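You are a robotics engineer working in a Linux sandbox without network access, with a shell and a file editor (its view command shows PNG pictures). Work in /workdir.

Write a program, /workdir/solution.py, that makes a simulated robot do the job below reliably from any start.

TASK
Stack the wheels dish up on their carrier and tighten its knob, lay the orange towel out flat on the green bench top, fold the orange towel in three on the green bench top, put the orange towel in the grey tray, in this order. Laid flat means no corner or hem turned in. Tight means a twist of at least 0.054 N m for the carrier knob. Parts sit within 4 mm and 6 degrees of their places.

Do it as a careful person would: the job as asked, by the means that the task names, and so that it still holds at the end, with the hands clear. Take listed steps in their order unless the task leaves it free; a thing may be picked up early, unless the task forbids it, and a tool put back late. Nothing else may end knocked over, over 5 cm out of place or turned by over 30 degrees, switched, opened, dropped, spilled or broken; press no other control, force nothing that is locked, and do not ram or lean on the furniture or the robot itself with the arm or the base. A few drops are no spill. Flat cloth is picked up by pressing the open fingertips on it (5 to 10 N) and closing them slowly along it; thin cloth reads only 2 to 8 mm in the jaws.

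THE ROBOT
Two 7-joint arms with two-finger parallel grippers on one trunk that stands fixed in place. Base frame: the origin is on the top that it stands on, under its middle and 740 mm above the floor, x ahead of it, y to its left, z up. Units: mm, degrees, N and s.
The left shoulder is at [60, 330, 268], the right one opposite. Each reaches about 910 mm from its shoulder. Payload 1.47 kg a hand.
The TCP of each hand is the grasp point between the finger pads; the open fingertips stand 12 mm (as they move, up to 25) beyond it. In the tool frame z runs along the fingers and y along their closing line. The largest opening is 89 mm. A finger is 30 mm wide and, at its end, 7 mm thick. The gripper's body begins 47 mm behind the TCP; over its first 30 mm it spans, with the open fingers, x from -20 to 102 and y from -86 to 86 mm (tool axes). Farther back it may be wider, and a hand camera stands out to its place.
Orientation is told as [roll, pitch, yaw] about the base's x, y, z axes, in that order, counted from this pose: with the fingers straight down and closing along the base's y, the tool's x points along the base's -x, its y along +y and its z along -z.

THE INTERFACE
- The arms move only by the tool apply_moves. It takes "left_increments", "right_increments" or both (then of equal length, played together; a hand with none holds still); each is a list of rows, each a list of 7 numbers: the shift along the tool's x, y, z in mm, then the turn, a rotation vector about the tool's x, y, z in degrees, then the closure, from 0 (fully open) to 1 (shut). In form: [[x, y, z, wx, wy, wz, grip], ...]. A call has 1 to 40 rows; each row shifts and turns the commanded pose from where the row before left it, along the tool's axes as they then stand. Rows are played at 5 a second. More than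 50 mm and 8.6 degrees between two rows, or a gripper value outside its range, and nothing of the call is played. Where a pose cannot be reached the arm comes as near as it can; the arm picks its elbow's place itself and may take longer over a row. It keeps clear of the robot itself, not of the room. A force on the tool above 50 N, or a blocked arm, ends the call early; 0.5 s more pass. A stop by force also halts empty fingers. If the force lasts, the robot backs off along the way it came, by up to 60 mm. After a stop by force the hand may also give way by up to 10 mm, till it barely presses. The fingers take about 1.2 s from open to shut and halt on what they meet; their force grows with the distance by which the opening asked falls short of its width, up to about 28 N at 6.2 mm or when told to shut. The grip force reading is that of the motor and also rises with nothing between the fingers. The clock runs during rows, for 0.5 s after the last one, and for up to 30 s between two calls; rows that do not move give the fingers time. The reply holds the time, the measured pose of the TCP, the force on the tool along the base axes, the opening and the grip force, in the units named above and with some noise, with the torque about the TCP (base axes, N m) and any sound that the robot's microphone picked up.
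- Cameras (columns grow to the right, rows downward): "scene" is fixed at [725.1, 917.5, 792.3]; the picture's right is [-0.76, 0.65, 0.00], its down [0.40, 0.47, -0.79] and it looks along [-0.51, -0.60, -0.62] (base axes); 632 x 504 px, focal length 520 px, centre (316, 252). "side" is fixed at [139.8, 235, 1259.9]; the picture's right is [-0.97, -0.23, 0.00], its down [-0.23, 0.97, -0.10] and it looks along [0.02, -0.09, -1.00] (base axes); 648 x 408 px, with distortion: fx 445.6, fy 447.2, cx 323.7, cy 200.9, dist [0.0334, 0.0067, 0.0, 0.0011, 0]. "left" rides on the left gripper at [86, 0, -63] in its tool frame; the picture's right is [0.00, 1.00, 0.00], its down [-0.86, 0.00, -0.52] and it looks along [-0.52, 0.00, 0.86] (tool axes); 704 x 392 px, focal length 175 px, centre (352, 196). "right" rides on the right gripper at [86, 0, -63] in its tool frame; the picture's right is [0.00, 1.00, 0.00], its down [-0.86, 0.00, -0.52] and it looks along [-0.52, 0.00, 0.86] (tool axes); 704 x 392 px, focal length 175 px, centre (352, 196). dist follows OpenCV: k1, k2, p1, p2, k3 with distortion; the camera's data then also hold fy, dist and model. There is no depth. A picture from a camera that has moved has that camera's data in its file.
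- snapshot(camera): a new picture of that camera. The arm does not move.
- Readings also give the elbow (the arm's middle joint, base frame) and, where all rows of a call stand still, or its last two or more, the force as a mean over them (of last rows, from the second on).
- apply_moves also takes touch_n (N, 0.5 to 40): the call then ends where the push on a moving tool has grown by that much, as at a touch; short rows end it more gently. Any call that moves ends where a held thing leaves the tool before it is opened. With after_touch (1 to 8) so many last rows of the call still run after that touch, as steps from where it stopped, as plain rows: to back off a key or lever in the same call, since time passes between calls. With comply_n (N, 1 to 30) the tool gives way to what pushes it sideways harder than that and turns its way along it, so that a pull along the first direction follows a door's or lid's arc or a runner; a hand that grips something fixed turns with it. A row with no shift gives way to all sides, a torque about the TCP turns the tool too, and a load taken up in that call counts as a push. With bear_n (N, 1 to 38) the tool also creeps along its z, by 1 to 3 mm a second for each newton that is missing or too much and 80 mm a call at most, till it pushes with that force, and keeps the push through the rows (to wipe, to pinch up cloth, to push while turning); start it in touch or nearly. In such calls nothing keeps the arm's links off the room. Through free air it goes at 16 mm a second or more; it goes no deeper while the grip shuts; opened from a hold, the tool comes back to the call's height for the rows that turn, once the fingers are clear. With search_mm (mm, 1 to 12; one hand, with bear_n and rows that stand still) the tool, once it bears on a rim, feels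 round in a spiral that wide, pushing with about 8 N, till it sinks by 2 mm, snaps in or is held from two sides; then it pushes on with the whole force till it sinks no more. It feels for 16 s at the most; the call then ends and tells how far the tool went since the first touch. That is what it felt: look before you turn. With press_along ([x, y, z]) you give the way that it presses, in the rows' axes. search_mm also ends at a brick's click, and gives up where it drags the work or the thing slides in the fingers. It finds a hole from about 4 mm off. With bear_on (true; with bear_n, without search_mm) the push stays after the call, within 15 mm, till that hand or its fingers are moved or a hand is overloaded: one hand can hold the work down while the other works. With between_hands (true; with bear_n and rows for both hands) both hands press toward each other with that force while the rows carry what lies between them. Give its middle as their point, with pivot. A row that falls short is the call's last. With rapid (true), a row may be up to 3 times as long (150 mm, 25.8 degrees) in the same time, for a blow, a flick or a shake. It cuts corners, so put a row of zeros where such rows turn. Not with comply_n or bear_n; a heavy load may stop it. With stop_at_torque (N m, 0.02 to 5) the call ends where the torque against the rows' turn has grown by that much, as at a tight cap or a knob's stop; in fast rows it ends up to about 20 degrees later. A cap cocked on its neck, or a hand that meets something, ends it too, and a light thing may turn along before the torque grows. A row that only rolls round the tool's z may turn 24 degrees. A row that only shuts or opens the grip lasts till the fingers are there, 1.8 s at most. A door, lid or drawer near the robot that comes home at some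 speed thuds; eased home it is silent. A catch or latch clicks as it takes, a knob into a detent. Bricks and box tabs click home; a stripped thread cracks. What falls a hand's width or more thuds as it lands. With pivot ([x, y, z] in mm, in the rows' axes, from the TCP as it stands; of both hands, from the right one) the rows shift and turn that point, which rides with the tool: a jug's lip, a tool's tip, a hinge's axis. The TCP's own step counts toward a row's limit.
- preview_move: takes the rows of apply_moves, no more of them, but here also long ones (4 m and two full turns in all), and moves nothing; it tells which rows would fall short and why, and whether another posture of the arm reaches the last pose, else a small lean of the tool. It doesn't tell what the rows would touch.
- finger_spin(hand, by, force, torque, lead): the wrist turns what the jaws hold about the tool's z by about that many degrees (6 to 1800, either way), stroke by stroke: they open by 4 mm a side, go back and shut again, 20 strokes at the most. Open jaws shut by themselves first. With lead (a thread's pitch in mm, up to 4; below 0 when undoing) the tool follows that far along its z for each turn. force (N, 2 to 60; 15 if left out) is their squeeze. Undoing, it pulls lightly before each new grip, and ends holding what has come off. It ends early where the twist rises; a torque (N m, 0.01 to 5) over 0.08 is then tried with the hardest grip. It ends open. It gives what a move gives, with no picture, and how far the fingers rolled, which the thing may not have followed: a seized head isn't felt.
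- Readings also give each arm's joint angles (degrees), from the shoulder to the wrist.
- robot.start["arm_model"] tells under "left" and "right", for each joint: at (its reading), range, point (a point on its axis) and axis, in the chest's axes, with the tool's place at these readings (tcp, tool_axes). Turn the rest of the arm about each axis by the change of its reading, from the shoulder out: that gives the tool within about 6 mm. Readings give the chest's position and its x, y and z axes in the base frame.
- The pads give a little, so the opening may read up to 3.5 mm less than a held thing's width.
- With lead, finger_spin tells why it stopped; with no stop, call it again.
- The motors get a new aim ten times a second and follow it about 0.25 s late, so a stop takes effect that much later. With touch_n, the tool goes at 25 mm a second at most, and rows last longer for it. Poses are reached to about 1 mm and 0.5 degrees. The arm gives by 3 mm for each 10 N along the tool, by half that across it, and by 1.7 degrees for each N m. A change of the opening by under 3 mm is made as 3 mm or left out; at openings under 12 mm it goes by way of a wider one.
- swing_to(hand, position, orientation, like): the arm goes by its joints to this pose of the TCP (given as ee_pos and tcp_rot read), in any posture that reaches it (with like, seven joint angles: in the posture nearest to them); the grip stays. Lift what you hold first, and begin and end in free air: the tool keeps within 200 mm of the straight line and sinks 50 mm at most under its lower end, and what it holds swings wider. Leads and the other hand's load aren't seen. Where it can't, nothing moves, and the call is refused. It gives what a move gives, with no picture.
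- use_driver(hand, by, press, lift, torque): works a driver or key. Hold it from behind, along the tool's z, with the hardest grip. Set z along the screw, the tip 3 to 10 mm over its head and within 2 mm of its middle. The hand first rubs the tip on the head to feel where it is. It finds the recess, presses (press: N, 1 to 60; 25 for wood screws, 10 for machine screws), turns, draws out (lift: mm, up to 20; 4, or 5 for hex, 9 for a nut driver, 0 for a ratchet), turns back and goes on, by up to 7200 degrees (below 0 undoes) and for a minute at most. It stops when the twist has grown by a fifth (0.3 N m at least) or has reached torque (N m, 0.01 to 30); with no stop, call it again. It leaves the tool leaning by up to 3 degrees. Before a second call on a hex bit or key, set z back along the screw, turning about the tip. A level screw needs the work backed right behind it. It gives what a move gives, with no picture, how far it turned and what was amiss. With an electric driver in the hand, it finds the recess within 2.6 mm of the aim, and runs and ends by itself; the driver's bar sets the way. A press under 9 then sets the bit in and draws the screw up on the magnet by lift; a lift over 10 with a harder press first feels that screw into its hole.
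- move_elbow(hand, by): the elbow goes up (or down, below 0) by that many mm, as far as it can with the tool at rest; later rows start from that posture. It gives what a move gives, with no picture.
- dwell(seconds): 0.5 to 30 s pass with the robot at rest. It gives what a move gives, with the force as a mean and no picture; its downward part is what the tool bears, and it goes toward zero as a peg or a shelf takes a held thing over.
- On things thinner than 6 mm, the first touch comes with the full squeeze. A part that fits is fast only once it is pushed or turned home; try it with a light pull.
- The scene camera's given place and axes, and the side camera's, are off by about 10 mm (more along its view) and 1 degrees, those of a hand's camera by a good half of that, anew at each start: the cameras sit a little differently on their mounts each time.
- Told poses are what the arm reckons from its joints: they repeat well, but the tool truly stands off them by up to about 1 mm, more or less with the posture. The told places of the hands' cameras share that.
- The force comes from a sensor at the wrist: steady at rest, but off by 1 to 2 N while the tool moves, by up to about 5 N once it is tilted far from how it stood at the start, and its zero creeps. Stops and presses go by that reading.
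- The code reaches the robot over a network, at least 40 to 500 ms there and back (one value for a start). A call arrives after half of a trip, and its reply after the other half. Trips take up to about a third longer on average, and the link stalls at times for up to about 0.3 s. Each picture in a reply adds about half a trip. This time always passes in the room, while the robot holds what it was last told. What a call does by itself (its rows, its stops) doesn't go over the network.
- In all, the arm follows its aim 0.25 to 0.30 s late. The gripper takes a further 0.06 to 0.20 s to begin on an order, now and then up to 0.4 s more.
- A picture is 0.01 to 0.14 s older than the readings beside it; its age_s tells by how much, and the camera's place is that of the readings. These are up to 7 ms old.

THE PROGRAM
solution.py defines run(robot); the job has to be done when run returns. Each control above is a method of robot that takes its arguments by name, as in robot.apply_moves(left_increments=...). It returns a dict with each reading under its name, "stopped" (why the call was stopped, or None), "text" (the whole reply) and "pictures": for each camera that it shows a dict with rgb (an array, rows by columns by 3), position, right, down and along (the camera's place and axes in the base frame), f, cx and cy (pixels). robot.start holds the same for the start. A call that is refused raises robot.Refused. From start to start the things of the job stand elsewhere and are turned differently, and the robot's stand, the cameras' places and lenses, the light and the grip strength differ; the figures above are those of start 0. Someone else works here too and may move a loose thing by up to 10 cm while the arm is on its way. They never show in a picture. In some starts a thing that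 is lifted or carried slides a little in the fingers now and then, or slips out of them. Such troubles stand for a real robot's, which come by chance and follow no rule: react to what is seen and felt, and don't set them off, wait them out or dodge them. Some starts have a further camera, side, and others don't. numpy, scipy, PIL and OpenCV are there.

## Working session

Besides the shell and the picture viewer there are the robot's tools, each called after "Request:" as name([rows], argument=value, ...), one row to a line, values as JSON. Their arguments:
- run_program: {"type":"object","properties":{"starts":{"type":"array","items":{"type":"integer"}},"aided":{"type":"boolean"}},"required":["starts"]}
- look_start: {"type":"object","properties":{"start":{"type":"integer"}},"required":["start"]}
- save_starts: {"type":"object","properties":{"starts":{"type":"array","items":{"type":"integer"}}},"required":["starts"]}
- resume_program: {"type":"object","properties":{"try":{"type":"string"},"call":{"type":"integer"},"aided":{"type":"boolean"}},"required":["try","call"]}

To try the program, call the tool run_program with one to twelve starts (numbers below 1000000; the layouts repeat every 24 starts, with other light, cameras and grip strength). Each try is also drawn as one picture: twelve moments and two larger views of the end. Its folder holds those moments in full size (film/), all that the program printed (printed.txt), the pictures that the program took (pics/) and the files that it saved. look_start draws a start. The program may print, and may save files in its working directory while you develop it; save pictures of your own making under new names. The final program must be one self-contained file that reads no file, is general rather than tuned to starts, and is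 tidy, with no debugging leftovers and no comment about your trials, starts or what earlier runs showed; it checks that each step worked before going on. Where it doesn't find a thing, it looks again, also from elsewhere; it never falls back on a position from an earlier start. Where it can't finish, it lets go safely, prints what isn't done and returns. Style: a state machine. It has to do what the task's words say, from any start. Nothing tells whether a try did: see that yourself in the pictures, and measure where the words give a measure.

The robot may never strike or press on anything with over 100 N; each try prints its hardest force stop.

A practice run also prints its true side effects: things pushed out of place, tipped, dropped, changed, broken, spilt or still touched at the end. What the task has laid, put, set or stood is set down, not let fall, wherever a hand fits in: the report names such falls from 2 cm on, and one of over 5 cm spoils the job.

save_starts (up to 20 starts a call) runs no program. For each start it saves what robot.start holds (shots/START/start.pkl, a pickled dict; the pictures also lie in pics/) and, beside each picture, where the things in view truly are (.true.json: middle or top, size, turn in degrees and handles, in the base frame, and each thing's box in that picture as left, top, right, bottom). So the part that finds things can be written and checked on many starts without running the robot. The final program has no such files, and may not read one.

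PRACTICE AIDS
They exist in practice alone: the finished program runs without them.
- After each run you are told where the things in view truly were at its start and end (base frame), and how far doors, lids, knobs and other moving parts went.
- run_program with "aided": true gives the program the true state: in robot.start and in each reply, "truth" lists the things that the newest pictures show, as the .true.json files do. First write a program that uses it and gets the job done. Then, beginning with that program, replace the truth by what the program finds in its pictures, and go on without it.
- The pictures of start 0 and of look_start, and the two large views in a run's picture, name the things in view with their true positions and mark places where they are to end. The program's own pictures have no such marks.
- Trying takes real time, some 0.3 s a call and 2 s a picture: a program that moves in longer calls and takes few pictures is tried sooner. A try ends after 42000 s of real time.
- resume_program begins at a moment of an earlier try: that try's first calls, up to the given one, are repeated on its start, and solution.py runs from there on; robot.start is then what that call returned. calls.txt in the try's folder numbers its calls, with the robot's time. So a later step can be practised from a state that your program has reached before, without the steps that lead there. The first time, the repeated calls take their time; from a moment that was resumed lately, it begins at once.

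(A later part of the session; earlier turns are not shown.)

```bash
cd /workdir; cat src/e_cloth.py
```

```text
# ---------------------------------------------------------------------------- handling cloth

TIP = (0.0, 0.0, tip_length(0.0))
PINCH_OPENING, PINCH_FORCE = 34.0, 6.5

# Where a hand pinches the cloth, and the bearing of the hem there, from the right hand to the left.
Hold = namedtuple("Hold", "point hem")

# A station is [x, y, z, bearing, span]: the middle between the fingertips that hold a hem, the
# bearing from the right hand to the left, and their distance, which is 0 for a single hand.


def pinch_options(hand, hold, floor, blocks):
    """The best poses, with their scores, in which the fingers stand on the cloth and close across its hem."""
    side, twist, tilt = (grid.ravel() for grid in np.meshgrid(
        (0.0, 180.0), np.arange(-60.0, 61.0, 15.0), np.arange(-30.0, 31.0, 7.5)))
    ahead = azimuth(hand, hold.point)
    heading = ahead + wrap(hold.hem + 90.0 - 90.0 * SIDE[hand] + side + twist - ahead)
    edge = TIP + np.outer(np.sign(tilt), (9.0, 0.0, 0.0))
    poses = pose_holding(at_height(hold.point, floor), edge, heading, compass(heading) * tilt[:, None])
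    room = Body(hand, np.stack([poses, raised(poses, 60.0)]), PINCH_OPENING).room(blocks).min(0)
    scores = (np.minimum(room - 15.0, 0.0) + 10.0 * np.minimum(room - 3.0, 0.0)
              - 0.2 * np.abs(twist) - 0.4 * np.abs(tilt) - side / 45.0)
    best = np.argsort(-scores)[:30]
    return poses[best], scores[best]


def pinch_doubt(cell, point):
    """What speaks against a pinch here: the bench's edge, a rigid thing between the jaws, earlier misses."""
    straddled = PINCH_OPENING / 2 + 8.0 - min((block.gap(point) for block in cell.blocks()), default=math.inf)
    misses = sum(length(point - miss) < 12.0 for miss in cell.missed_pinches)
    return 2.0 * max(18.0 - cell.bench.margin(point), 0.0) + 300.0 * (straddled > 0.0) + 15.0 * misses ** 2


def plan_clasp(cell, holds):
    """The best clasp for these holds; its score is 0 at best."""
    options = {hand: pinch_options(hand, hold, cell.floor(hold.point), cell.blocks()) for hand, hold in holds.items()}
    doubt = sum(pinch_doubt(cell, hold.point) for hold in holds.values())
    if len(holds) == 1:
        (hand, (poses, scores)), = options.items()
        return Clasp(cell, holds, {hand: poses[0]}, scores[0] - doubt)
    (left, left_scores), (right, right_scores) = options["left"], options["right"]
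    gaps = Body("left", left[:, None], PINCH_OPENING).gap_to(Body("right", right[None], PINCH_OPENING))
    scores = left_scores[:, None] + right_scores + 2.0 * np.minimum(gaps + 8.0, 0.0)
    row, column = np.unravel_index(scores.argmax(), scores.shape)
    return Clasp(cell, holds, {"left": left[row], "right": right[column]}, scores.max() - doubt)


def cheapest_chain(costs, options, start):
    """The index of one option for each step, so that their costs and the changes between them are least."""
    changes = 0.004 * length(options[:, None] - options) ** 2
    total, came_from = costs[0] + 0.004 * length(options - start) ** 2, []
    for cost in costs[1:]:
        sums = total[:, None] + changes
        came_from.append(sums.argmin(0))
        total = sums.min(0) + cost
    chain = [total.argmin()]
    for links in reversed(came_from):
        chain.append(links[chain[-1]])
    return chain[::-1]


def closely_spaced(stations, step=45.0):
    """The stations after the first, with more between those that lie far apart."""
    stations = np.asarray(stations, float)
    counts = np.ceil(np.abs(np.diff(stations, axis=0) * [1, 1, 1, 3, 0.5]).max(1) / step + 1e-6).astype(int)
    return np.concatenate([resampled(stations[index:index + 2], count + 1)[1:] for index, count in enumerate(counts)])


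class Clasp:
    """One hand or both holding a hem."""

    WRISTS = np.array([(twist, x, y) for twist in range(-75, 76, 25) for x in range(-48, 49, 12)
                       for y in range(-48, 49, 12) if math.hypot(x, y) < 55], float)

    def __init__(self, cell, holds, poses, score=0.0):
        self.cell, self.arms, self.holds, self.poses, self.score = cell, cell.arms, holds, dict(poses), score
        tips = np.array([point_on(poses[hand], TIP) for hand in HANDS if hand in poses])
        line = tips[0, :2] - tips[-1, :2]
        hem = bearing(line) if len(holds) == 2 else next(iter(holds.values())).hem
        self.station = np.array([*tips.mean(0), hem, length(line)])
        self.to_hem = {hand: poses[hand][3] - hem - wrap(hold.hem - hem) for hand, hold in holds.items()}

    def plan(self, stations):
        """(score, path of each hand) through the stations, with the wrists turned aside no more than needed."""
        stations = closely_spaced([self.station, *stations])
        steps, twists, leans = np.arange(len(stations)), self.WRISTS[:, 0], self.WRISTS[:, 1:]
        unease = 0.05 * np.abs(twists) + (0.06 + 0.3 * (stations[:, 2:3] < 40.0)) * length(leans)
        poses, bodies, rooms, paths, scores = {}, {}, {}, {}, {}
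        for hand in self.holds:
            tips = stations[:, :3] + np.pad(SIDE[hand] * stations[:, 4:] / 2 * compass(stations[:, 3]), ((0, 0), (0, 1)))
            poses[hand] = pose_holding(tips[:, None], TIP, stations[:, 3:4] + self.to_hem[hand] + twists, leans)
            bodies[hand] = Body(hand, poses[hand], PINCH_OPENING)
            rooms[hand] = bodies[hand].room(self.cell.blocks())
        for hand in (2 * list(self.holds))[:2 * len(self.holds) - 1]:
            room, start = rooms[hand], self.poses[hand][3:] - (self.station[3] + self.to_hem[hand], 0.0, 0.0)
            if OTHER[hand] in paths:
                other = Body(OTHER[hand], paths[OTHER[hand]][:, None], PINCH_OPENING)
                room = np.minimum(room, bodies[hand].gap_to(other) + 10.0)
            chain = cheapest_chain(unease + np.maximum(12.0 - room, 0.0), self.WRISTS, start)
            paths[hand] = poses[hand][steps, chain]
            scores[hand] = min(room[steps, chain].min() - 8.0, 0.0) - unease[steps, chain].mean()
        return sum(scores.values()), paths

    def carry(self, stations, step=28.0):
        score, paths = self.plan(stations)
        print("DEV carry", round(score, 1), np.round(stations[-1]))
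        if score < -70.0:
            raise Setback("there is no clear way for the towel")
        stopped = self.arms.follow(paths, step=step)
        if stopped or any(length(self.arms.pose(hand) - path[-1]) > 12.0 for hand, path in paths.items()):
            raise Setback(stopped or "an arm fell short with the towel")
        self.station, self.poses = np.array(stations[-1], float), {hand: path[-1] for hand, path in paths.items()}

    def shift(self, *shifts, **how):
        """Move the hands alike, by each of the shifts from where they are."""
        return self.arms.follow({hand: [shifted(self.arms.aim[hand], by) for by in shifts] for hand in self.holds}, **how)

    def is_holding(self):
        return all(self.arms.holds(hand) for hand in self.holds)

    def press(self, outline, opening, force):
        """Set the fingertips on the cloth; tell whether it still lay there."""
        cell, arms = self.cell, self.arms
        cell.go({hand: raised(pose, 60.0) for hand, pose in self.poses.items()}, opening=opening)
        hand = next(iter(self.holds))
        if not outline.is_still_in(cell.look(hand), self.holds[hand].point):
            return False
        arms.aim.update({hand: arms.pose(hand) for hand in self.holds})
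        stopped = arms.follow({hand: [raised(pose, 24.0), pose] for hand, pose in self.poses.items()}, step=(18.0, 4.0))
        if stopped:
            raise Setback(stopped)
        self.bear_down(force)
        print("DEV pinch", [pose.round() for pose in self.poses.values()])
        return True

    def bear_down(self, force):
        arms = self.arms
        for _ in range(5):
            lack = {hand: force - arms.force(hand)[2] for hand in self.holds}
            if max(map(abs, lack.values())) < 2.0:
                break
            arms.follow({hand: [raised(arms.aim[hand], -0.3 * lack[hand])] for hand in self.holds})

    def take(self, outline):
        """Press the open fingertips on the cloth and close them; tell whether every hand has it."""
        if not self.press(outline, PINCH_OPENING, PINCH_FORCE):
            return False
        self.shift(*[(0.0, 0.0)] * 5, opening=[*np.linspace(PINCH_OPENING, 14.0, 4)[1:], 0.0, 0.0])
        print("DEV widths", [self.arms.width(hand) for hand in self.holds])
        if not self.is_holding():
            self.cell.missed_pinches += [hold.point for hand, hold in self.holds.items() if not self.arms.holds(hand)]
            self.let_go()
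        return self.is_holding()

    def slide_range(self, way, most):
        """How far, up to `most`, the hands have room to slide this way."""
        runs = np.arange(0.0, most + 1.0, 5.0)
        shifts = np.pad(np.outer(runs, compass(way)), ((0, 0), (0, 4)))
        room = np.min([Body(hand, pose + shifts, 16.0).room(self.cell.blocks()) for hand, pose in self.poses.items()], axis=0)
        return runs[np.logical_and.accumulate(room >= min(room[0], 3.0))].max()

    def slide(self, by):
        """Slide the fingertips along the bench, parting a little, and lift them off."""
        apart = 4.0 * compass(self.station[3])
        self.arms.follow({hand: [shifted(self.arms.aim[hand], by + SIDE[hand] * apart)] for hand in self.holds}, step=6.0)
        self.shift((0.0, 0.0), (0.0, 0.0, 70.0), step=20.0)

    def stretch(self):
        """Part the hands until the hem between them is just taut."""
        arms, outward = self.arms, compass(self.station[3]) / 2
        arms.follow({hand: [shifted(arms.aim[hand], SIDE[hand] * outward * (TOWEL_LENGTH - self.station[4]))] for hand in HANDS},
                    step=3.0, touch_n=2.0)
        self.poses = dict(arms.aim)
        self.station[4] = length(point_on(self.poses["left"], TIP) - point_on(self.poses["right"], TIP)) - 4.0

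    def let_go(self):
        self.shift((0.0, 0.0), (0.0, 0.0), (0.0, 0.0, 70.0), opening=PINCH_OPENING, step=25.0)

    def remaining(self):
        """The clasp of those hands that still hold the cloth, as they stand now."""
        arms = self.arms
        poses = {hand: arms.aim[hand] for hand in self.holds if arms.holds(hand)}
        return Clasp(self.cell, {hand: Hold(pose[:2], pose[3] - self.to_hem[hand]) for hand, pose in poses.items()}, poses)


class Scoop(Clasp):
    """One hand taking all layers at the end of a folded strip: the inner finger pins them down, and the
    outer one sweeps in along the bench from beyond their edge."""

    WRISTS = Clasp.WRISTS[Clasp.WRISTS[:, 0] == 0.0]
    ALL_LAYERS = (5.2, 10.4)  # in the jaws; with more, a loop props them and the lower layers fall out

    def __init__(self, cell, hand, edge, end, side, twist, opening):
        """`end` is the bearing from the strip to its `edge`; `side` tells which finger is the inner one."""
        self.hand, self.side, self.opening, outward = hand, side, opening, compass(end + twist)
        beyond = edge + (4.0 + 15.0 * abs(compass(twist)[1])) * compass(end)
        pin = at_height(beyond - opening * outward, cell.floor(edge) + 3.0)
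        self.gathered = (edge - pin[:2]) @ compass(end)
        heading = azimuth(hand, pin) + wrap(end + twist - 90.0 * side - azimuth(hand, pin))
        pose = pose_holding(pin, self.inner_tip(opening), heading, self.dip(opening) * outward)
        room = Body(hand, np.stack([pose, raised(pose, 60.0)]), opening).room(cell.blocks()).min()
        score = min(room - 15.0, 0.0) + 10.0 * min(room - 3.0, cell.bench.margin(beyond) - 18.0, 0.0)
        super().__init__(cell, {hand: Hold(pose[:2], end)}, {hand: pose}, score)
        self.station[:3] = pin

    def inner_tip(self, opening):
        return 0.0, self.side * opening / 2, tip_length(opening)

    @staticmethod
    def dip(opening):
        """The lean that keeps the outer fingertip on the bench while the inner one stands on the layers."""
        return min(math.degrees(4.0 / (opening + 7.0)), 8.0)

    def sweep(self, openings, lean=(0.0, 0.0)):
        """Move the jaws through these openings with the inner fingertip at rest."""
        aim = self.arms.aim[self.hand]
        pin, outward = point_on(aim, self.inner_tip(max(self.arms.opening[self.hand], 7.0))), compass(aim[3] + 90.0 * self.side)
        poses = [pose_holding(pin, self.inner_tip(width), aim[3], lean + self.dip(width) * outward) for width in np.maximum(openings, 7.0)]
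        self.arms.move(self.hand, *poses, opening=openings)

    def is_holding(self):
        return self.arms.holds(self.hand) and self.ALL_LAYERS[0] < self.arms.width(self.hand) < self.ALL_LAYERS[1]

    def take(self, outline):
        """Scoop the end up and lift it a little; put it back unless all its layers come along."""
        if not self.press(outline, self.opening, 7.0):
            return False
        self.sweep([*np.arange(self.opening - 4.0, 13.0, -4.0), 0.0, 0.0])
        shut = self.poses[self.hand] = self.arms.aim[self.hand]
        print("DEV scoop", self.arms.width(self.hand))
        if self.is_holding():
            self.shift((*(-15.0 * compass(self.station[3])), 55.0), step=16.0)
            print("DEV scoop", self.arms.width(self.hand))
        if not self.is_holding():
            self.arms.move(self.hand, raised(shut, 2.0), step=16.0)
            self.let_go(self.opening + 8.0)
        return self.is_holding()

    def let_go(self, opening=54.0, lean=(0.0, 0.0)):
        """Sweep the gathered end out flat again and lift the fingers off."""
        self.sweep([*np.arange(16.0, opening, 8.0), opening], lean)
        self.shift((0.0, 0.0, 70.0), step=25.0)


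def lay_stations(centre, way, hem, span, hang, gathered=27.0, drag=24.0):
    """Stations that lay a hanging cloth down round the centre, the hands going the given way.

    So much of its length is `gathered` in the jaws, and by `drag` it is drawn along once it lies.
    """
    profile = np.array([(0.0, 1.08, drag + 36.0), (0.0, 1.01, drag + 30.0), (0.21, 0.9, drag), (0.36, 0.8, drag), (0.6, 0.6, drag),
                        (0.78, 0.42, drag), (0.93, 0.18, drag), (1.0, 0.06, 24.0), (1.0, 0.012, 0.0)])
    laid, hanging, still_to_drag = profile.T
    places = centre + np.outer(laid * (hang - gathered) - still_to_drag - hang / 2, compass(way))
    return np.column_stack([places, hanging * (hang - gathered), np.broadcast_to((hem, span), places.shape)])


def approach(clasp, start, goal, hang):
    """Stations that bring a hanging cloth from one station to above another, clear of tray and carrier."""
    stations = resampled([start, goal], 9)
    if len(clasp.holds) == 1:
        stations[1:-1, :2] = [within_reach(*clasp.holds, station, 290.0, math.inf) for station in stations[1:-1]]
    near = min(Block(station[:2], 0.0, 0.0, (station[4] / 2 + 45.0, 45.0), station[3]).gap(clasp.cell.carrier) for station in stations)
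    stations[1:-1, 2] = hang + (STACK_TOP if near < WHEEL_RADIUS else TRAY_HEIGHT)
    return [np.array([*start[:2], stations[1, 2] / 2 + start[2] / 2, *start[3:]]), *stations[1:-1:2]]


def choose_site(cell, hang, span):
    """The best free place to lay the towel: clear of things, and with its corners in easy reach."""
    pitch = 5.0
    grid = level_grid((-50.0, -560.0), (600.0, 620.0), pitch, 0.0)[..., :2]
    clearance, around = cell.clearance(grid).astype(np.float32), level_grid((-210, -210), (211, 211), pitch, 0.0)
    best = (-math.inf, None)
    for angle in np.arange(-75.0, 76.0, 5.0):
        shape = Block((0.0, 0.0), 0.0, 0.0, (hang / 2, span / 2), angle).gap(around) < pitch / 2
        free = cv2.erode(clearance, shape.astype(np.uint8), borderValue=-100.0)
        score = 0.6 * np.minimum(free, 50.0) + 2.5 * np.minimum(free, 18.0) - 0.1 * abs(angle) - 0.01 * length(grid - cell.towel)
        for hand, corner in zip(2 * HANDS, oblong_corners(Oblong(0.0, angle, hang, span), 15.0)):
            own, other, trunk, carrier = (length(grid + corner - place[:2]) for place in (
                SHOULDER[hand], SHOULDER[OTHER[hand]], np.zeros(2), cell.carrier))
            strains = (260.0 - own, own - 620.0, 240.0 - other, 170.0 - trunk, 150.0 - carrier)
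            score -= 0.003 * sum(np.maximum(strain, 0.0) ** 2 for strain in strains)
        if score.max() > best[0]:
            best = (score.max(), Oblong(grid.reshape(-1, 2)[score.argmax()], angle, hang, span))
    return best[1]
```

```bash
cd /workdir; cat src/f_towel.py
```

```text
# --------------------------------------------------------------------------------- the towel

HEM_INSET = 12.0  # of a pinch, from the edge of the cloth
CREASE_AT = 115.0  # a third of the towel's length, less what the bends take up
STRIP_HANG = 240.0  # of the folded towel, held by one end
SCOOPS = ((20.0, 56.0), (-20.0, 66.0), (-25.0, 52.0), (30.0, 70.0), (10.0, 62.0))  # twist and opening, tried in turn
MOST_DRAGS = 4

# The two corners of a short hem, and by how many mm it misses lying flat (below 0 where it does).
Hem = namedtuple("Hem", "left right flaw")


def corner_hold(corner, line):
    """A hold just inside the corner, across whichever of its sides runs more nearly along the line."""
    turn = min((wrap(bearing(arm) - line, 180.0) for arm in corner.arms), key=abs)
    return Hold(corner.point + corner.inward * (17.0 if corner.merit > 0.6 else 23.0), line + turn)


def pair_merit(outline, one, two):
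    """How much two corners look like the ends of one short hem."""
    line, apart = two.point - one.point, length(two.point - one.point)
    aimed = [max(arm @ unit(way * line) for arm in corner.arms) for corner, way in ((one, 1), (two, -1))]
    steps = (one.index - two.index) % len(outline.points)
    run = Outline.STEP * min(steps, len(outline.points) - steps)
    whole = math.exp(-((apart - TOWEL_WIDTH) / 14.0) ** 2 - ((run - apart) / 25.0) ** 2)
    return (one.merit + two.merit + 0.4 * sum(aimed) + whole
            - max(run - 290.0, 0.0) / 70.0 - max(170.0 - run, 0.0) / 50.0 - max(apart - 275.0, 0.0) / 100.0)


def ends_of(oblong):
    """The middles of the two short sides, by their bearings."""
    return {end: oblong.centre + compass(end) * oblong.length / 2 for end in (oblong.angle, oblong.angle + 180.0)}


def lift_stations(station, middle, hang):
    """Stations that draw a lying cloth up over its middle without dragging it."""
    return [np.array([*(station[:2] + part * (middle - station[:2])), z, station[3], 0.94 * station[4]])
            for part, z in ((0.0, station[2] + 35.0), (0.3, 0.55 * hang), (1.0, hang + 10.0))]


def fold_stations(station, way, travel):
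    """Stations that draw a crease low over the cloth, `travel` along the way."""
    return [np.array([*(station[:2] + compass(way) * run), z, *station[3:]])
            for run, z in ((5.0, 25.0), (40.0, 55.0), (travel - 60.0, 55.0), (travel - 10.0, 25.0), (travel, 8.0))]


class TowelWork:
    """The states that lay the towel out, fold it and put it in the tray."""

    def __init__(self, cell):
        self.cell, self.arms = cell, cell.arms
        self.outline = self.shape = self.clasp = None
        self.lay_side = self.drag_way = 0.0
        self.lifts = self.drags = self.scoops = 0
        self.spreads = []  # how much of the towel lay open at each lift by two corners
        self.tail = np.zeros(2)  # the direction of the hem that was laid down first
        self.was_flat = self.is_pleated = self.is_stowed = False

    # Sensing.

    def see_towel(self):
        cell = self.cell
        if cell.towel is None:
            raise Setback("the towel is not in view")
        long_way = self.shape.angle if self.shape else 0.0
        size = (TOWEL_WIDTH, TOWEL_LENGTH / 3) if self.is_pleated else (TOWEL_LENGTH, TOWEL_WIDTH)
        for z in (245.0, 300.0):
            view = cell.look_down_on(oblong_corners(Oblong(cell.towel, long_way, *size), -30.0), z)
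            self.outline = Outline(view, cell.towel, cell.floor(cell.towel) + (6.0 if self.is_pleated else 2.0))
            moved = length(self.outline.box.centre - cell.towel)
            cell.towel, long_way = self.outline.box[:2]
            if self.outline.is_whole and moved < 90.0:
                break
        self.shape = self.outline.box
        cell.notice_moves(view)
        print("DEV outline", np.round([*cell.towel, *self.outline.box[1:], self.outline.area / 910.0]), self.outline.is_whole)

    def see_hem(self, way):
        """The short hem on that side, from right above it, where a raised edge does not look longer."""
        box = self.shape
        strip = Oblong(box.centre + compass(way) * box.length / 2, way, 0.0, box.width)
        outline = Outline(self.cell.look_down_on(oblong_corners(strip, -30.0), 170.0, ahead=75.0), box.centre)
        left, right = outline.tip(way + 45.0), outline.tip(way - 45.0)
        flaws = (TOWEL_WIDTH - 14.0 - length(left - right), outline.hollow(left, right) - 7.0,
                 outline.bluntness(way + 45.0) - 8.5, outline.bluntness(way - 45.0) - 8.5,
                 -3.0 - self.cell.clearance(resampled([left, right], 20)).min())
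        print("DEV hem", round(way), np.round(flaws))
        return Hem(left, right, max(flaws))

    def spread(self):
        """The share of the towel's area that its outline covers."""
        return self.outline.area / (TOWEL_LENGTH * TOWEL_WIDTH)

    def is_spread(self):
        """Whether the towel is nearly all open, and nearly all on the free bench."""
        return (self.spread() > 0.85 and abs(self.shape.width - TOWEL_WIDTH) < 24.0
                and self.cell.clearance(self.outline.points).min() > -25.0)

    def is_flat(self):
        """Whether all four sides are full and all four corners square. If not, the worse hem is to trail."""
        ahead, behind = self.see_hem(self.drag_way), self.see_hem(self.drag_way + 180.0)
        side_flaw = TOWEL_LENGTH - 14.0 - min(length(ahead.left - behind.right), length(ahead.right - behind.left))
        print("DEV flat", np.round([length(ahead.left - behind.right), length(ahead.right - behind.left)]), round(max(ahead.flaw, behind.flaw, side_flaw), 1))
        if ahead.flaw > max(behind.flaw, 0.0):
            self.drag_way += 180.0
        return max(ahead.flaw, behind.flaw, side_flaw) < max(self.lifts - 8, 0)

    def is_folded(self, slack):
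        """Whether the outline is that of the towel folded in three."""
        box = self.outline.box
        print("DEV shape", np.round(box[2:]), round(self.outline.area / (box.length * box.width), 3))
        return (max(abs(box.length - TOWEL_WIDTH), abs(box.width - TOWEL_LENGTH / 3)) < slack
                and self.outline.area > (box.length - slack / 2) * (box.width - slack / 2))

    def hangs_by_one_hand(self):
        return bool(self.clasp) and len(self.clasp.holds) == 2 and sum(map(self.arms.holds, HANDS)) == 1

    # Planning.

    def is_stuck(self):
        """Whether lifting by two corners has stopped opening the towel any further."""
        patience = 2 if self.spread() < 0.7 else 6
        return len(self.spreads) > patience and max(self.spreads[-patience:]) < max(self.spreads[:-patience]) + 0.03

    def choose_corners(self):
        """A clasp of two corners that share a hem, best not the one held last, else of the best single corner."""
        cell, corners = self.cell, self.outline.corners()
        pairs = sorted(((pair_merit(self.outline, one, two) + 0.2 * self.tail @ unit(one.point + two.point - 2 * cell.towel), one, two)
                        for one, two in product(corners, corners)
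                        if length(one.point - two.point) > 140.0 and abs(bearing(one.point - two.point) - 90.0) < 89.0),
                       key=lambda pair: -pair[0])
        options = [(merit, {"left": corner_hold(one, bearing(one.point - two.point)),
                            "right": corner_hold(two, bearing(one.point - two.point))})
                   for merit, one, two in pairs[:5] if not self.is_stuck()]
        options += [(0.5 * corner.merit, {hand: corner_hold(corner, bearing(corner.inward) + 90.0)})
                    for corner in corners for hand in HANDS]
        options += [(-0.5, {hand: Hold(cell.towel, 90.0)}) for hand in HANDS]
        clasps = [(merit, plan_clasp(cell, holds)) for merit, holds in options]
        print("DEV corners", [(round(merit, 1), round(clasp.score)) for merit, clasp in clasps[:5]])
        return max(clasps, key=lambda pair: pair[0] + 0.012 * pair[1].score + 0.03 * min(pair[1].score + 35.0, 0.0))[1]

    def inside_hem(self, point, inward, inset):
        """The point on the line through the given one that lies `inset` inside the outline."""
        line = point + np.outer(np.arange(-20.0, 45.0), compass(inward))
        return next((place for place in line if self.outline.depth(place) >= 0.0), point) + inset * compass(inward)

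    def hem_clasps(self, box, inward, inset, margins):
        """Two-handed clasps of the hem from which `inward` leads over the cloth, each margin in from its ends."""
        middle = box.centre - compass(inward) * box.length / 2
        for hem in (hem for hem in (wrap(inward + 90.0), wrap(inward - 90.0)) if abs(wrap(hem - 90.0)) < 110.0):
            for margin in margins:
                ends = {hand: middle + SIDE[hand] * compass(hem) * (box.width / 2 - margin) for hand in HANDS}
                clasp = plan_clasp(self.cell, {hand: Hold(self.inside_hem(ends[hand], inward, inset), hem) for hand in HANDS})
                clasp.score -= 0.3 * (margin - margins[0])
                yield clasp

    def free_run(self, box, way, most):
        """How far, up to `most`, the towel can move this way and stay clear of things."""
        hem, runs = resampled(oblong_corners(box._replace(angle=way))[:2], 20), np.arange(5.0, most + 1.0, 5.0)
        least = min(14.0, self.cell.clearance(hem).min() - 3.0)
        clear = self.cell.clearance(hem + runs[:, None, None] * compass(way)).min(1) > least
        return runs[np.logical_and.accumulate(clear)].max(initial=0.0)

    def lay_options(self, site):
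        """(merit, way, stations) for laying the hanging towel on the site, best with room to drag it back."""
        hem, span = self.clasp.station[3:]
        ends = [hem + wrap(site.angle + 90.0 - hem)] if span else [
            hem + wrap(site.angle + 90.0 - hem, 180.0) + turn for turn in (-180.0, 0.0, 180.0)]
        for end in ends:
            for merit, way in ((0.0, end + self.lay_side), (-40.0, end - self.lay_side)):
                for beyond in {0.0, self.free_run(site, way, 45.0 - self.free_run(site, way + 180.0, 25.0))}:
                    lay = lay_stations(site.centre + beyond * compass(way), way, end, span, site.length)
                    stations = [*approach(self.clasp, self.clasp.station, lay[0], site.length), *lay]
                    yield merit + 0.2 * beyond + self.clasp.plan(stations)[0], way, stations

    def drag_option(self, way):
        """(run, clasp) for drawing the towel along this way by the hem on that side."""
        clasp = max(self.hem_clasps(self.shape, way + 180.0, 30.0, (30.0, 50.0)), key=lambda clasp: clasp.score)
        return clasp.slide_range(way, self.free_run(self.shape, way, 45.0)) * (clasp.score > -70.0), clasp

    def scoop_options(self, edges):
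        """Every way to scoop at these edges, each given under its bearing from the strip."""
        return [Scoop(self.cell, hand, edges[end], end, side, *SCOOPS[self.scoops % len(SCOOPS)])
                for hand, end, side in product(HANDS, edges, (-1.0, 1.0))]

    def stow_option(self, scoop, start, way):
        """(merit, stations to the tray, stations into it) for laying the hanging strip down along this way.

        Its tail is drawn over the tray's rim, which keeps it from tucking under.
        """
        cell, ahead = self.cell, azimuth(scoop.hand, self.cell.tray.centre) - scoop.to_hem[scoop.hand]
        lay = lay_stations(cell.tray.centre + 7.0 * compass(way), way, ahead + wrap(way - ahead), 0.0, TOWEL_WIDTH, scoop.gathered, 56.0)
        lay[:, 2] += np.where(lay[:, 2] > 20.0, TRAY_HEIGHT, TRAY_FLOOR)
        there = [*approach(scoop, start, lay[0], STRIP_HANG), raised(lay[0], 20.0)]
        cramped = 0.1 * max(-cell.bench.margin(lay[0]), 0.0) + 0.5 * max(110.0 - length(lay[0, :2] - cell.carrier), 0.0)
        return scoop.plan([start, *there, *lay])[0] - cramped - 0.02 * abs(lay[0, 3] - start[3]), there, lay

    def stow_way(self, scoop):
        """(merit, way) of the better direction in which to lay the strip into the tray."""
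        start, angle = lift_stations(scoop.station, self.shape.centre, STRIP_HANG)[-1], self.cell.tray.angle
        return max((self.stow_option(scoop, start, way)[0], way) for way in (angle, angle + 180.0))

    # States.

    def check_towel(self):
        self.see_towel()
        self.is_pleated = self.is_pleated and self.is_folded(24.0 if self.scoops else 17.0)
        if self.is_pleated:
            return State.SCOOP_TOWEL
        self.drag_way += wrap(self.shape.angle - self.drag_way, 180.0)
        self.was_flat = self.is_spread() and self.is_flat()
        if self.was_flat and self.drags:
            return State.FOLD_TOWEL
        return State.SMOOTH_TOWEL if self.is_spread() and self.drags < MOST_DRAGS else State.LIFT_TOWEL

    def lift_towel(self):
        """Lift the towel by its corners and let it hang out."""
        self.spreads.append(self.spread())
        clasp = self.clasp = self.choose_corners()
        self.lifts += 1
        self.spreads *= len(clasp.holds) == 2
        self.lay_side = math.copysign(90.0, wrap(bearing(clasp.station[:2] - self.cell.towel) - clasp.station[3]))
        if not clasp.take(self.outline):
            return State.CHECK_TOWEL
        clasp.carry(lift_stations(clasp.station, self.cell.towel, TOWEL_LENGTH))
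        if len(clasp.holds) == 2:
            clasp.stretch()
        if not clasp.is_holding():
            raise Setback("the towel slipped out")
        return State.LAY_TOWEL

    def lay_towel(self):
        """Lay the hanging towel down on a free place, with the same side up as it was taken."""
        if not self.clasp.is_holding():
            self.clasp = self.clasp.remaining()
            self.cell.go(self.clasp.poses)
        by_long_side = self.clasp.station[4] > TOWEL_WIDTH
        site = choose_site(self.cell, *((TOWEL_WIDTH, TOWEL_LENGTH) if by_long_side else (TOWEL_LENGTH, TOWEL_WIDTH)))
        _, way, stations = max(self.lay_options(site), key=lambda option: option[0])
        print("DEV site", np.round([*site.centre, site.angle, self.clasp.station[4]]))
        print("DEV side", "same" if abs(way - stations[-1][3] - self.lay_side) < 1 else "flip", round(way))
        self.clasp.carry(stations)
        self.clasp.let_go()
        self.cell.towel, self.shape, self.tail = site.centre, site, compass(way + 180.0)
        self.drag_way, self.drags = way + 180.0, 0
        return State.CHECK_TOWEL

    def smooth_towel(self):
        """Draw the towel along the bench by one hem, under the fingertips, so that the rest pulls straight."""
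        way = self.drag_way
        run, clasp = self.drag_option(way)
        if run < 25.0 and not self.was_flat and self.drag_option(way + 180.0)[0] > run:
            way += 180.0
            run, clasp = self.drag_option(way)
        print("DEV drag", round(way), run, round(clasp.score))
        if run < 15.0:
            return State.FOLD_TOWEL if self.was_flat else State.LIFT_TOWEL
        if clasp.press(self.outline, 16.0, 4.5):
            clasp.slide(run * compass(way))
        self.drags += 1
        return State.CHECK_TOWEL

    def fold_towel(self):
        """Pinch up a crease a third of the way along and carry it to the far hem, which pleats the towel in three."""
        shape, options, self.scoops = self.shape, [], 0
        for way in (shape.angle, shape.angle + 180.0):
            strip = Oblong(shape.centre + compass(way) * TOWEL_LENGTH / 3, way + 90.0, TOWEL_WIDTH, TOWEL_LENGTH / 3)
            in_reach = max(scoop.score for scoop in self.scoop_options(ends_of(strip)))
            for clasp in self.hem_clasps(shape, way, CREASE_AT, (25.0, 45.0, 60.0)):
                stations = fold_stations(clasp.station, way, shape.length - CREASE_AT - 12.0)
                options.append((clasp.score + clasp.plan(stations)[0] + 0.5 * in_reach, clasp, stations, strip))
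        _, clasp, stations, strip = max(options, key=lambda option: option[0])
        print("DEV fold", round(strip.angle - 90), round(clasp.score), round(clasp.station[4]))
        if clasp.take(self.outline):
            clasp.carry(stations, step=16.0)
            clasp.let_go()
            self.cell.towel, self.shape, self.is_pleated = strip.centre, strip, True
        return State.CHECK_TOWEL

    def scoop_towel(self):
        """Take the folded towel by one end and let it hang."""
        cell, shape = self.cell, self.shape
        if not self.scoops:
            cell.look_at_tray()
        edges = {end: self.inside_hem(edge, end + 180.0, 0.0) for end, edge in ends_of(shape).items()}
        scoop = self.clasp = max(self.scoop_options(edges), key=lambda scoop: scoop.score + self.stow_way(scoop)[0])
        print("DEV stow", scoop.hand, round(scoop.station[3]), round(scoop.score), np.round(self.stow_way(scoop)))
        self.scoops += 1
        if not scoop.take(self.outline):
            return State.CHECK_TOWEL
        low, *high = lift_stations(scoop.station, shape.centre, STRIP_HANG)
        scoop.station = raised(low, 20.0)
        scoop.carry(high, step=24.0)
        if not scoop.is_holding():
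            raise Setback("a layer of the towel slipped out")
        return State.STOW_TOWEL

    def stow_towel(self):
        """Bring the hanging strip to the tray, see that the tray is still there, and lay the strip into it."""
        cell, scoop = self.cell, self.clasp
        way = self.stow_way(scoop)[1]
        scoop.carry(self.stow_option(scoop, scoop.station, way)[1])
        cell.notice_moves(cell.look(scoop.hand))
        way += wrap(cell.tray.angle - way, 180.0)
        scoop.carry(self.stow_option(scoop, scoop.station, way)[2], step=20.0)
        scoop.let_go(lean=scoop.poses[scoop.hand][4:])
        cell.towel = cell.tray.centre
        return State.CHECK_TRAY

    def check_tray(self):
        cell = self.cell
        self.outline = Outline(cell.look_at_tray(), cell.towel, TRAY_FLOOR + 6.0)
        self.is_stowed = self.is_folded(30.0) and tray_outline(cell.tray).gap(self.outline.points).max() < -4.0
        print("DEV outline", np.round([*self.outline.box.centre, *self.outline.box[1:], self.outline.area / 910.0]), self.is_stowed)
        return State.DONE if self.is_stowed else State.CHECK_TOWEL
```

```bash
cd /workdir; cat src/b_vision.py
```

```text
# ------------------------------------------------------------------------------------ vision

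class View:
    """A picture with its camera, corrected by `mount` (shift and rotation vector, camera axes)."""

    def __init__(self, picture, mount=np.zeros(6)):
        self.picture = picture
        self.position, self.axes = mounted(*told_place(picture), mount)
        self.focal = np.array([picture["f"], picture.get("fy", picture["f"])])
        self.middle = np.array([picture["cx"], picture["cy"]]) - 0.5
        image = cv2.GaussianBlur(np.asarray(picture["rgb"], np.float32), (0, 0), 0.7)
        self.red, self.green, self.blue = cv2.split(image)

    def project(self, points):
        local = (points - self.position) @ self.axes
        return self.middle + self.focal * local[..., :2] / np.maximum(local[..., 2:], 1.0)

    def on_plane(self, pixels, z):
        """Where the rays through these pixels meet the level z, in plan."""
        flat = (np.asarray(pixels, float) - self.middle) / self.focal
        rays = flat @ self.axes[:, :2].T + self.axes[:, 2]
        return self.position[:2] + rays[..., :2] * (z - self.position[2]) / np.minimum(rays[..., 2:], -1e-3)

    def sample(self, image, points, outside=np.nan):
        pixels = np.clip(self.project(points), -1e4, 1e4).astype(np.float32)
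        grid = pixels.reshape(pixels.shape[0], -1, 2)
        values = cv2.remap(np.asarray(image, np.float32), grid, None, cv2.INTER_LINEAR, borderValue=outside)
        return values.reshape(pixels.shape[:-1])

    def shows(self, points):
        """Whether the points lie within the picture and clear of the hand's own fingers."""
        column, row = np.moveaxis(self.project(points), -1, 0)
        aside, below = np.abs(column - self.middle[0]) / self.focal[0], (row - self.middle[1]) / self.focal[1]
        inside = (np.minimum(column, row) > 2) & (column < self.red.shape[1] - 3) & (row < self.red.shape[0] - 3)
        return inside & ((below < 0.24) | (aside > 0.45 + below))

    def is_above(self, points):
        """Whether the camera looks down on the points steeply enough to place them well."""
        return length(points[..., :2] - self.position[:2]) < 1.7 * self.position[2]

    def greenness(self):
        return np.clip(np.minimum(2 * self.green - self.red - self.blue, 5 * (self.green - self.red)), 0, None)

    def warmth(self):
        return (self.red - self.green - 0.6 * np.maximum(self.green - self.blue, 0)) / (self.red + 15)

    def bench_mask(self):
        return (self.greenness() > 0.17 * self.green + 2) & (self.blue > 0.55 * self.green) & (self.green > 35)

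    def hub_mask(self):
        return (self.blue < 0.72 * self.green - 8) & (self.green > 0.83 * self.red) & (self.green < 1.1 * self.red)

    def knob_mask(self):
        return (self.warmth() > 0.28) & (self.green - self.blue < 0.16 * (self.red - self.blue))

    def dark_mask(self):
        return ~self.bench_mask() & ~self.towel_mask() & (self.green < 135)

    def towel_mask(self):
        return self.warmth() > 0.15


def told_place(picture):
    axes = np.column_stack([picture["right"], picture["down"], picture["along"]])
    return np.array(picture["position"], float), axes


def mounted(position, axes, mount):
    return position + axes @ mount[:3], axes @ Rotation.from_rotvec(mount[3:], degrees=True).as_matrix()


def blobs(mask, least):
    """The pixels (column, row) of each patch of the mask, the largest first."""
    _, labels, stats, _ = cv2.connectedComponentsWithStats(mask.astype(np.uint8))
    sizes = stats[1:, cv2.CC_STAT_AREA]
    return [np.argwhere(labels == index + 1)[:, ::-1] for index in np.argsort(-sizes)[:20] if sizes[index] >= least]


def level_grid(low, high, cell, z):
    x, y = np.meshgrid(np.arange(low[0], high[0], cell), np.arange(low[1], high[1], cell))
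    return np.stack([x, y, np.full_like(x, z)], -1)


Fit = namedtuple("Fit", "centre angle grown share")


def round_rim(radius):
    normals = compass(np.arange(0.0, 360.0, 4.0))
    return radius * normals, normals


def oblong_rim(long_side, short_side):
    points, normals = [], []
    for angle in (0.0, 90.0, 180.0, 270.0):
        for t in np.linspace(-0.85, 0.85, 22):
            points.append((compass(angle) + t * compass(angle + 90)) * [long_side / 2, short_side / 2])
            normals.append(compass(angle))
    return np.array(points), np.array(normals)


def fit_prism(view, feature, rim, heights, centre, angle=0.0, reach=8.0):
    """Fit the silhouette of an upright prism to where `feature` falls off most steeply outward."""
    centre, grown, share = np.array(centre[:2], float), 0.0, 0.0
    for span in (reach, reach / 2, 0.0):
        arms, normals = turned(rim[0], angle), turned(rim[1], angle)
        facing = ((view.position[:2] - centre - arms) * normals).sum(1) > 0
        points = np.column_stack([centre + arms, np.where(facing, *heights)])
        outward = np.column_stack([normals, np.zeros(len(normals))])
        per_mm = np.maximum(length(view.project(points + outward) - view.project(points)), 0.1)
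        offsets = np.maximum(span, 2.5 / per_mm)[:, None] * np.linspace(-1, 1, 41)
        profile = view.sample(feature, points[:, None] + offsets[..., None] * outward[:, None])
        fall = np.nan_to_num(profile[:, :-4] - profile[:, 4:]).clip(0)
        steepest = fall.argmax(1)
        near = np.abs(offsets[:, 2:-2] - offsets[np.arange(len(fall)), steepest + 2][:, None]) * per_mm[:, None] < 2.0
        mass = (fall - 0.5 * fall.max(1, keepdims=True)).clip(0) * near + 1e-9
        found = (mass * offsets[:, 2:-2]).sum(1) / mass.sum(1)
        slope = fall.max(1) / ((offsets[:, 4] - offsets[:, 0]) * per_mm)
        clear = slope > max(0.3 * np.percentile(slope, 75), 2.5)
        if clear.sum() < 12:
            return Fit(centre, angle, grown, 0.0)
        lever = np.radians(arms[:, 0] * normals[:, 1] - arms[:, 1] * normals[:, 0])
        terms = np.column_stack([normals, lever, np.ones(len(normals))])
        change, scale = np.zeros(4), np.maximum(0.5, 0.6 / per_mm)
        for softness in (8.0, 4.0, 2.0, 1.0, 1.0, 1.0):
            weights = clear / scale ** 2 / (1 + ((found - terms @ change) / (softness * scale)) ** 2) ** 2
            prior = np.diag([1e-6, 1e-6, 1e-6, 0.02 * weights.sum() + 1e-6])
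            change = np.linalg.solve(terms.T * weights @ terms + prior, terms.T * weights @ found)
        centre, angle, grown = centre + change[:2], angle + change[2], change[3]
        share = np.mean(clear & (np.abs(found - terms @ change) < 1.6 * scale))
    return Fit(centre, angle, grown, share)


def fit_hub(view, centre, z=HUB_HEIGHT):
    return fit_prism(view, view.red + view.green - 1.5 * view.blue, round_rim(HUB_RADIUS), (z, z), centre, reach=6.0)


def fit_knob(view, centre, z=0.0):
    heights = (z + KNOB_NECK, z + KNOB_HEIGHT)
    return fit_prism(view, view.red - view.green, round_rim(KNOB_RADIUS), heights, centre, reach=6.0)


def fit_foot(view, centre):
    return fit_prism(view, -view.green - 2 * view.greenness(), round_rim(FOOT_RADIUS), (0.0, FOOT_HEIGHT), centre)


class Bench:
    """The outline of the green top, as far as the views show it."""

    def __init__(self, views):
        below = []
        for view in views:
            for patch in blobs(view.bench_mask(), 1500):
                points = view.on_plane(patch, 0.0)
                below.append(points[view.is_above(points)])
        if sum(map(len, below)) < 1500:
            raise Setback("the bench top is not in view")
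        points = np.concatenate(below).astype(np.float32)
        self.corners = cv2.convexHull(points)[:, 0].astype(float)
        self.inward = turned(unit(np.roll(self.corners, -1, 0) - self.corners), 90.0)
        self.low, self.high = self.corners.min(0), self.corners.max(0)

    def margin(self, points):
        """How far inside the outline the points lie."""
        return (points[..., :2] @ self.inward.T - (self.corners * self.inward).sum(1)).min(-1)


def ring_share(view, mask, centre, radius, z):
    """How much of a level circle the mask covers."""
    ring = centre + round_rim(radius)[0]
    return view.sample(mask, np.column_stack([ring, np.full(len(ring), z)]), 0.0).mean()


def find_hubs(view, bench, z=HUB_HEIGHT):
    """Fits of the yellow hubs at this level."""
    fits = []
    for patch in blobs(view.hub_mask(), 25):
        points = view.on_plane(patch, z)
        centre = (points.min(0) + points.max(0)) / 2
        if bench.margin(centre) > -10 and 28 < np.ptp(points, axis=0).max() < 65:
            fit = fit_hub(view, centre, z)
            if fit.share > 0.6 and abs(fit.grown) < 2.5 and all(length(fit.centre - f.centre) > 30 for f in fits):
                fits.append(fit)
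    return fits


def patch_middle(mask, near):
    """The pixel in the middle of the mask's patch around the given pixel; NaN where there is none."""
    whole = cv2.morphologyEx(mask.astype(np.uint8), cv2.MORPH_OPEN, np.ones((2, 2)))
    moments = [cv2.moments(cv2.convexHull(patch.astype(np.float32))) for patch in blobs(whole, 150)]
    middles = [np.array([m["m10"], m["m01"]]) / m["m00"] for m in moments if m["m00"] > 0]
    return next((middle for middle in middles if length(middle - near) < 25.0), np.full(2, np.nan))


def find_knobs(view, bench):
    fits = []
    for patch in blobs(view.knob_mask(), 15):
        points = view.on_plane(patch, KNOB_HEIGHT - 4.0)
        if bench.margin(points.mean(0)) > -10 and 18 < np.ptp(points, axis=0).max() < 75:
            fit = fit_knob(view, points.mean(0))
            red = ring_share(view, view.knob_mask(), fit.centre, 9.0, KNOB_HEIGHT)
            on_hub = ring_share(view, view.hub_mask(), fit.centre, 24.0, KNOB_HEIGHT)
            if fit.share > 0.6 and abs(fit.grown) < 2.5 and red > 0.7 and on_hub < 0.3:
                fits.append(fit)
    return fits


def is_foot(view, fit, least_share):
    green = ring_share(view, view.bench_mask(), fit.centre, FOOT_RADIUS - 9.0, FOOT_HEIGHT / 2)
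    return fit.share > least_share and -3.5 < fit.grown < 1.5 and green < 0.17 and view.shows(at_height(fit.centre, 0.0))


def count_stack(view, carrier):
    """How many wheels are on the carrier, by the level at which a hub fits over its foot."""
    misfits = [4.0]
    for count in range(1, WHEEL_COUNT + 1):
        fit = fit_hub(view, carrier, hub_level(count))
        seen = fit.share > 0.45 and ring_share(view, view.hub_mask(), fit.centre, 19.0, hub_level(count)) > 0.4
        misfits.append(0.5 * length(fit.centre - carrier) + abs(fit.grown) if seen else math.inf)
    return int(np.argmin(misfits))


def hub_level(count):
    """Height of the top hub when so many wheels are on the carrier."""
    return FOOT_HEIGHT + (count - 1) * WHEEL_HEIGHT + HUB_HEIGHT


def shape_match(evidence, shape, cell):
    """At each cell of a plan, the mean evidence within the shape less that just around it."""
    reach = cell * math.ceil((length(np.array(shape.half)) + shape.radius + 22.0) / cell)
    gap = shape.gap(level_grid((-reach, -reach), (reach + 1, reach + 1), cell, 0.0))
    inside, around = gap < 0, (gap >= 0) & (gap < 22.0)
    return cv2.filter2D(evidence, -1, inside / inside.sum() - around / around.sum(), borderType=cv2.BORDER_CONSTANT)


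def find_carriers(view, bench):
    """Fits of the carrier's dark round foot, bare or under its wheels."""
    cell = 3.0
    grid = level_grid(bench.low, bench.high, cell, 0.0)
    dark = view.dark_mask()
    covered = np.minimum(view.sample(dark, grid, 0.0), view.sample(dark, grid + [0, 0, FOOT_HEIGHT], 0.0))
    match = shape_match(covered * (bench.margin(grid) > 0), Block((0, 0), FOOT_RADIUS - 2.0, 0.0), cell)
    places = list(grid[(match == cv2.dilate(match, np.ones((15, 15)))) & (match > 0.55) & view.shows(grid)][:12])
    places += [fit.centre for count in range(WHEEL_COUNT) for fit in find_hubs(view, bench, hub_level(count + 1))]
    fits = [fit_foot(view, place) for place in places
            if min(block.gap(place) for block in TRUNK + PEDESTALS) > FOOT_RADIUS - 10]
    return [fit for fit in fits if is_foot(view, fit, 0.57)]


def find_towels(view, bench):
    fits = []
    for patch in blobs(view.towel_mask(), 300):
        points = view.on_plane(patch, 10.0)
        points = points[bench.margin(points) > 0]
        if len(points) > len(patch) / 2 and cv2.contourArea(cv2.convexHull(points.astype(np.float32))) > 6000.0:
            fits.append(Fit(points.mean(0), 0.0, 0.0, min(len(points) / 8000.0, 1.0)))
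    return fits


def tray_outline(tray):
    return Block(tray.centre, 0.0, TRAY_HEIGHT, (TRAY_LENGTH / 2, TRAY_WIDTH / 2), tray.angle)


def tray_walls(tray):
    sides = ((TRAY_LENGTH, TRAY_WIDTH), (TRAY_WIDTH, TRAY_LENGTH)) * 2
    return [Block(tray.centre + compass(tray.angle + 90.0 * index) * (across / 2 - 2.5), 3.0, TRAY_HEIGHT,
                  (2.5, along / 2), tray.angle + 90.0 * index) for index, (across, along) in enumerate(sides)]


def find_trays(view, bench):
    cell = 6.0
    grid = level_grid(bench.low, bench.high, cell, TRAY_HEIGHT - 5)
    grey = ~view.bench_mask() & (view.green > 40) & (np.abs(view.red - view.blue) < 0.3 * view.green)
    evidence = view.sample(grey * 1.0 - view.bench_mask(), grid, 0.0) * (bench.margin(grid) > 0)
    best = (-math.inf, None, None)
    for angle in np.arange(-90.0, 90.0, 4.0):
        match = shape_match(evidence, tray_outline(Fit((0, 0), angle, 0.0, 0.0)), cell)
        if match.max() > best[0]:
            best = (match.max(), grid.reshape(-1, 3)[match.argmax()], angle)
    fit = fit_prism(view, -150 * view.greenness() / (view.green + 20), oblong_rim(TRAY_LENGTH, TRAY_WIDTH),
                    (0.0, TRAY_HEIGHT), best[1], best[2], reach=20.0)
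    return [fit] if best[0] > 1.1 and fit.share > 0.5 and abs(fit.grown) < 8.0 else []


Corner = namedtuple("Corner", "point inward angle arms merit index")
Oblong = namedtuple("Oblong", "centre angle length width")


def oblong_corners(oblong, inset=0.0):
    """Far left, far right, near left and near right corner, looking along the oblong's angle."""
    half = np.array([oblong.length, oblong.width]) / 2 - inset
    return oblong.centre + turned(np.array([(1, 1), (1, -1), (-1, 1), (-1, -1)]) * half, oblong.angle)


class Outline:
    """The towel's outline in plan, counterclockwise, as one view shows it."""

    STEP = 2.0

    def __init__(self, view, near, z=2.0):
        grid = level_grid(near - 330.0, near + 330.0, 1.0, z)
        mask = (view.sample(view.warmth(), grid, -1.0) > 0.12).astype(np.uint8)
        loops = cv2.findContours(mask, cv2.RETR_EXTERNAL, cv2.CHAIN_APPROX_NONE)[0]
        loop = max(loops, key=cv2.contourArea, default=None)
        if loop is None or cv2.contourArea(loop) < 6000.0:
            raise Setback("the towel is not where it was")
        closed = np.concatenate([loop[:1, 0], loop[::-1, 0]]) + grid[0, 0, :2]
        run = np.concatenate([[0.0], np.cumsum(length(np.diff(closed, axis=0)))])
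        points = np.stack([np.interp(np.arange(0.0, run[-1], self.STEP), run, axis) for axis in closed.T], -1)
        self.points = (np.roll(points, 1, 0) + 2 * points + np.roll(points, -1, 0)) / 4
        self.area = cv2.contourArea(loop)
        self.is_whole = view.shows(np.column_stack([points, np.full(len(points), z)])).all()
        centre, sides, angle = cv2.minAreaRect(self.points.astype(np.float32))
        self.box = Oblong(np.array(centre), wrap(angle + 90.0 * (sides[1] > sides[0]), 180.0), max(sides), min(sides))

    def depth(self, point):
        """How far inside the outline the point lies."""
        return cv2.pointPolygonTest(self.points.astype(np.float32), tuple(map(float, point[:2])), True)

    def tip(self, way):
        """The point that lies farthest along the bearing."""
        return self.points[(self.points @ compass(way)).argmax()]

    def bluntness(self, way):
        """How far the tip along this diagonal falls short of the square corner that its two sides would make."""
        near = self.points[length(self.points - self.tip(way)) < 60.0] - self.tip(way)
        return sum((near @ compass(way + turn)).max() for turn in (-45.0, 45.0)) / math.sqrt(2.0)

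    def hollow(self, one, two):
        """How far the outline falls short of the straight line between two of its points."""
        return max(-self.depth(point) for point in resampled([one, two], 25))

    def is_still_in(self, view, near):
        """Whether a later view shows this outline around the given point."""
        points = level_grid(near - 48.0, near + 49.0, 6.0, 2.0).reshape(-1, 3)
        depths = np.array([self.depth(point) for point in points])
        parallax = 8.0 if self.area > 0.85 * self.box.length * self.box.width else 18.0
        telling = view.shows(points) & (np.abs(depths) > parallax)
        cloth = view.sample(view.towel_mask(), points, 0.0) > 0.5
        return cloth[telling & (depths > 0)].sum() >= 0.75 * (telling & (depths > 0)).sum() and (
            cloth[telling & (depths < 0)].sum() <= 0.3 * (telling & (depths < 0)).sum())

    def corners(self):
        """The tips of the outline; their merit is near 1 where they look like a corner of the cloth."""
        points = self.points
        turn = wrap(bearing(np.roll(points, -9, 0) - points) - bearing(points - np.roll(points, 9, 0)))
        peaks = (turn > 32.0) & (turn == np.max([np.roll(turn, by) for by in range(-8, 9)], axis=0))
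        corners = []
        for index in np.flatnonzero(peaks):
            sides = [points[(index + way * np.arange(2, 46)) % len(points)] for way in (1, -1)]
            arms = [unit(side[10] - side[1]) for side in sides]
            straight = [self.straight_run(side) for side in sides]
            angle = (bearing(arms[1]) - bearing(arms[0])) % 360.0
            merit = math.exp(-((angle - 88.0) / 26.0) ** 2) * (0.3 + 0.4 * min(straight) + 0.3 * max(straight))
            corners.append(Corner(points[index], compass(bearing(arms[0]) + angle / 2), angle, arms, merit, index))
        return corners

    @staticmethod
    def straight_run(side):
        """The part of a stretch of outline that runs straight from its start."""
        for end in range(4, len(side)):
            if np.abs((side[:end] - side[0]) @ turned(unit(side[end] - side[0]), 90.0)).max() > 2.5:
                return end / len(side)
        return 1.0


class HandEye:
    """Works out how the hand cameras really sit, from hubs seen from several poses."""

    SPREAD = np.array([6.0, 6.0, 8.0, 0.8, 0.8, 0.8])

    def __init__(self):
        self.mount = {hand: np.zeros(6) for hand in HANDS}
        self.marks = {hand: [] for hand in HANDS}
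        self.sightings = {hand: [] for hand in HANDS}

    def is_known(self, hand):
        return len(self.sightings[hand]) >= 2 * len(self.marks[hand]) + 2

    def learn(self, hand, view, fits):
        marks = self.marks[hand]
        for fit in fits:
            if fit.share < 0.85:
                continue
            gate = (0.03 if self.is_known(hand) else 0.12) * length(at_height(fit.centre, 0) - view.position)
            gaps = [length(mark - fit.centre) for mark in marks] + [gate]
            index = int(np.argmin(gaps))
            if index == len(marks):
                marks.append(fit.centre)
            pixel = view.project(at_height(fit.centre, HUB_HEIGHT))
            self.sightings[hand].append((index, *told_place(view.picture), pixel))
        if len(self.sightings[hand]) > len(marks):
            self.solve(hand, view)

    def solve(self, hand, lens):
        index, positions, axes, pixels = (np.array(column) for column in zip(*self.sightings[hand]))

        def misses(unknowns):
            places, turns = mounted(positions, axes, unknowns[:6])
            hubs = np.column_stack([unknowns[6:].reshape(-1, 2)[index], np.full(len(index), HUB_HEIGHT)])
            local = ((hubs - places)[:, None] @ turns)[:, 0]
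            miss = (lens.middle + lens.focal * local[:, :2] / local[:, 2:] - pixels) / (0.25 + 40.0 / local[:, 2:])
            return np.concatenate([miss.ravel(), unknowns[:6] / self.SPREAD])

        guess = np.concatenate([self.mount[hand], np.ravel(self.marks[hand])])
        answer = least_squares(misses, guess, loss="soft_l1", f_scale=2.0, max_nfev=25).x
        self.mount[hand], self.marks[hand] = answer[:6], list(answer[6:].reshape(-1, 2))
```

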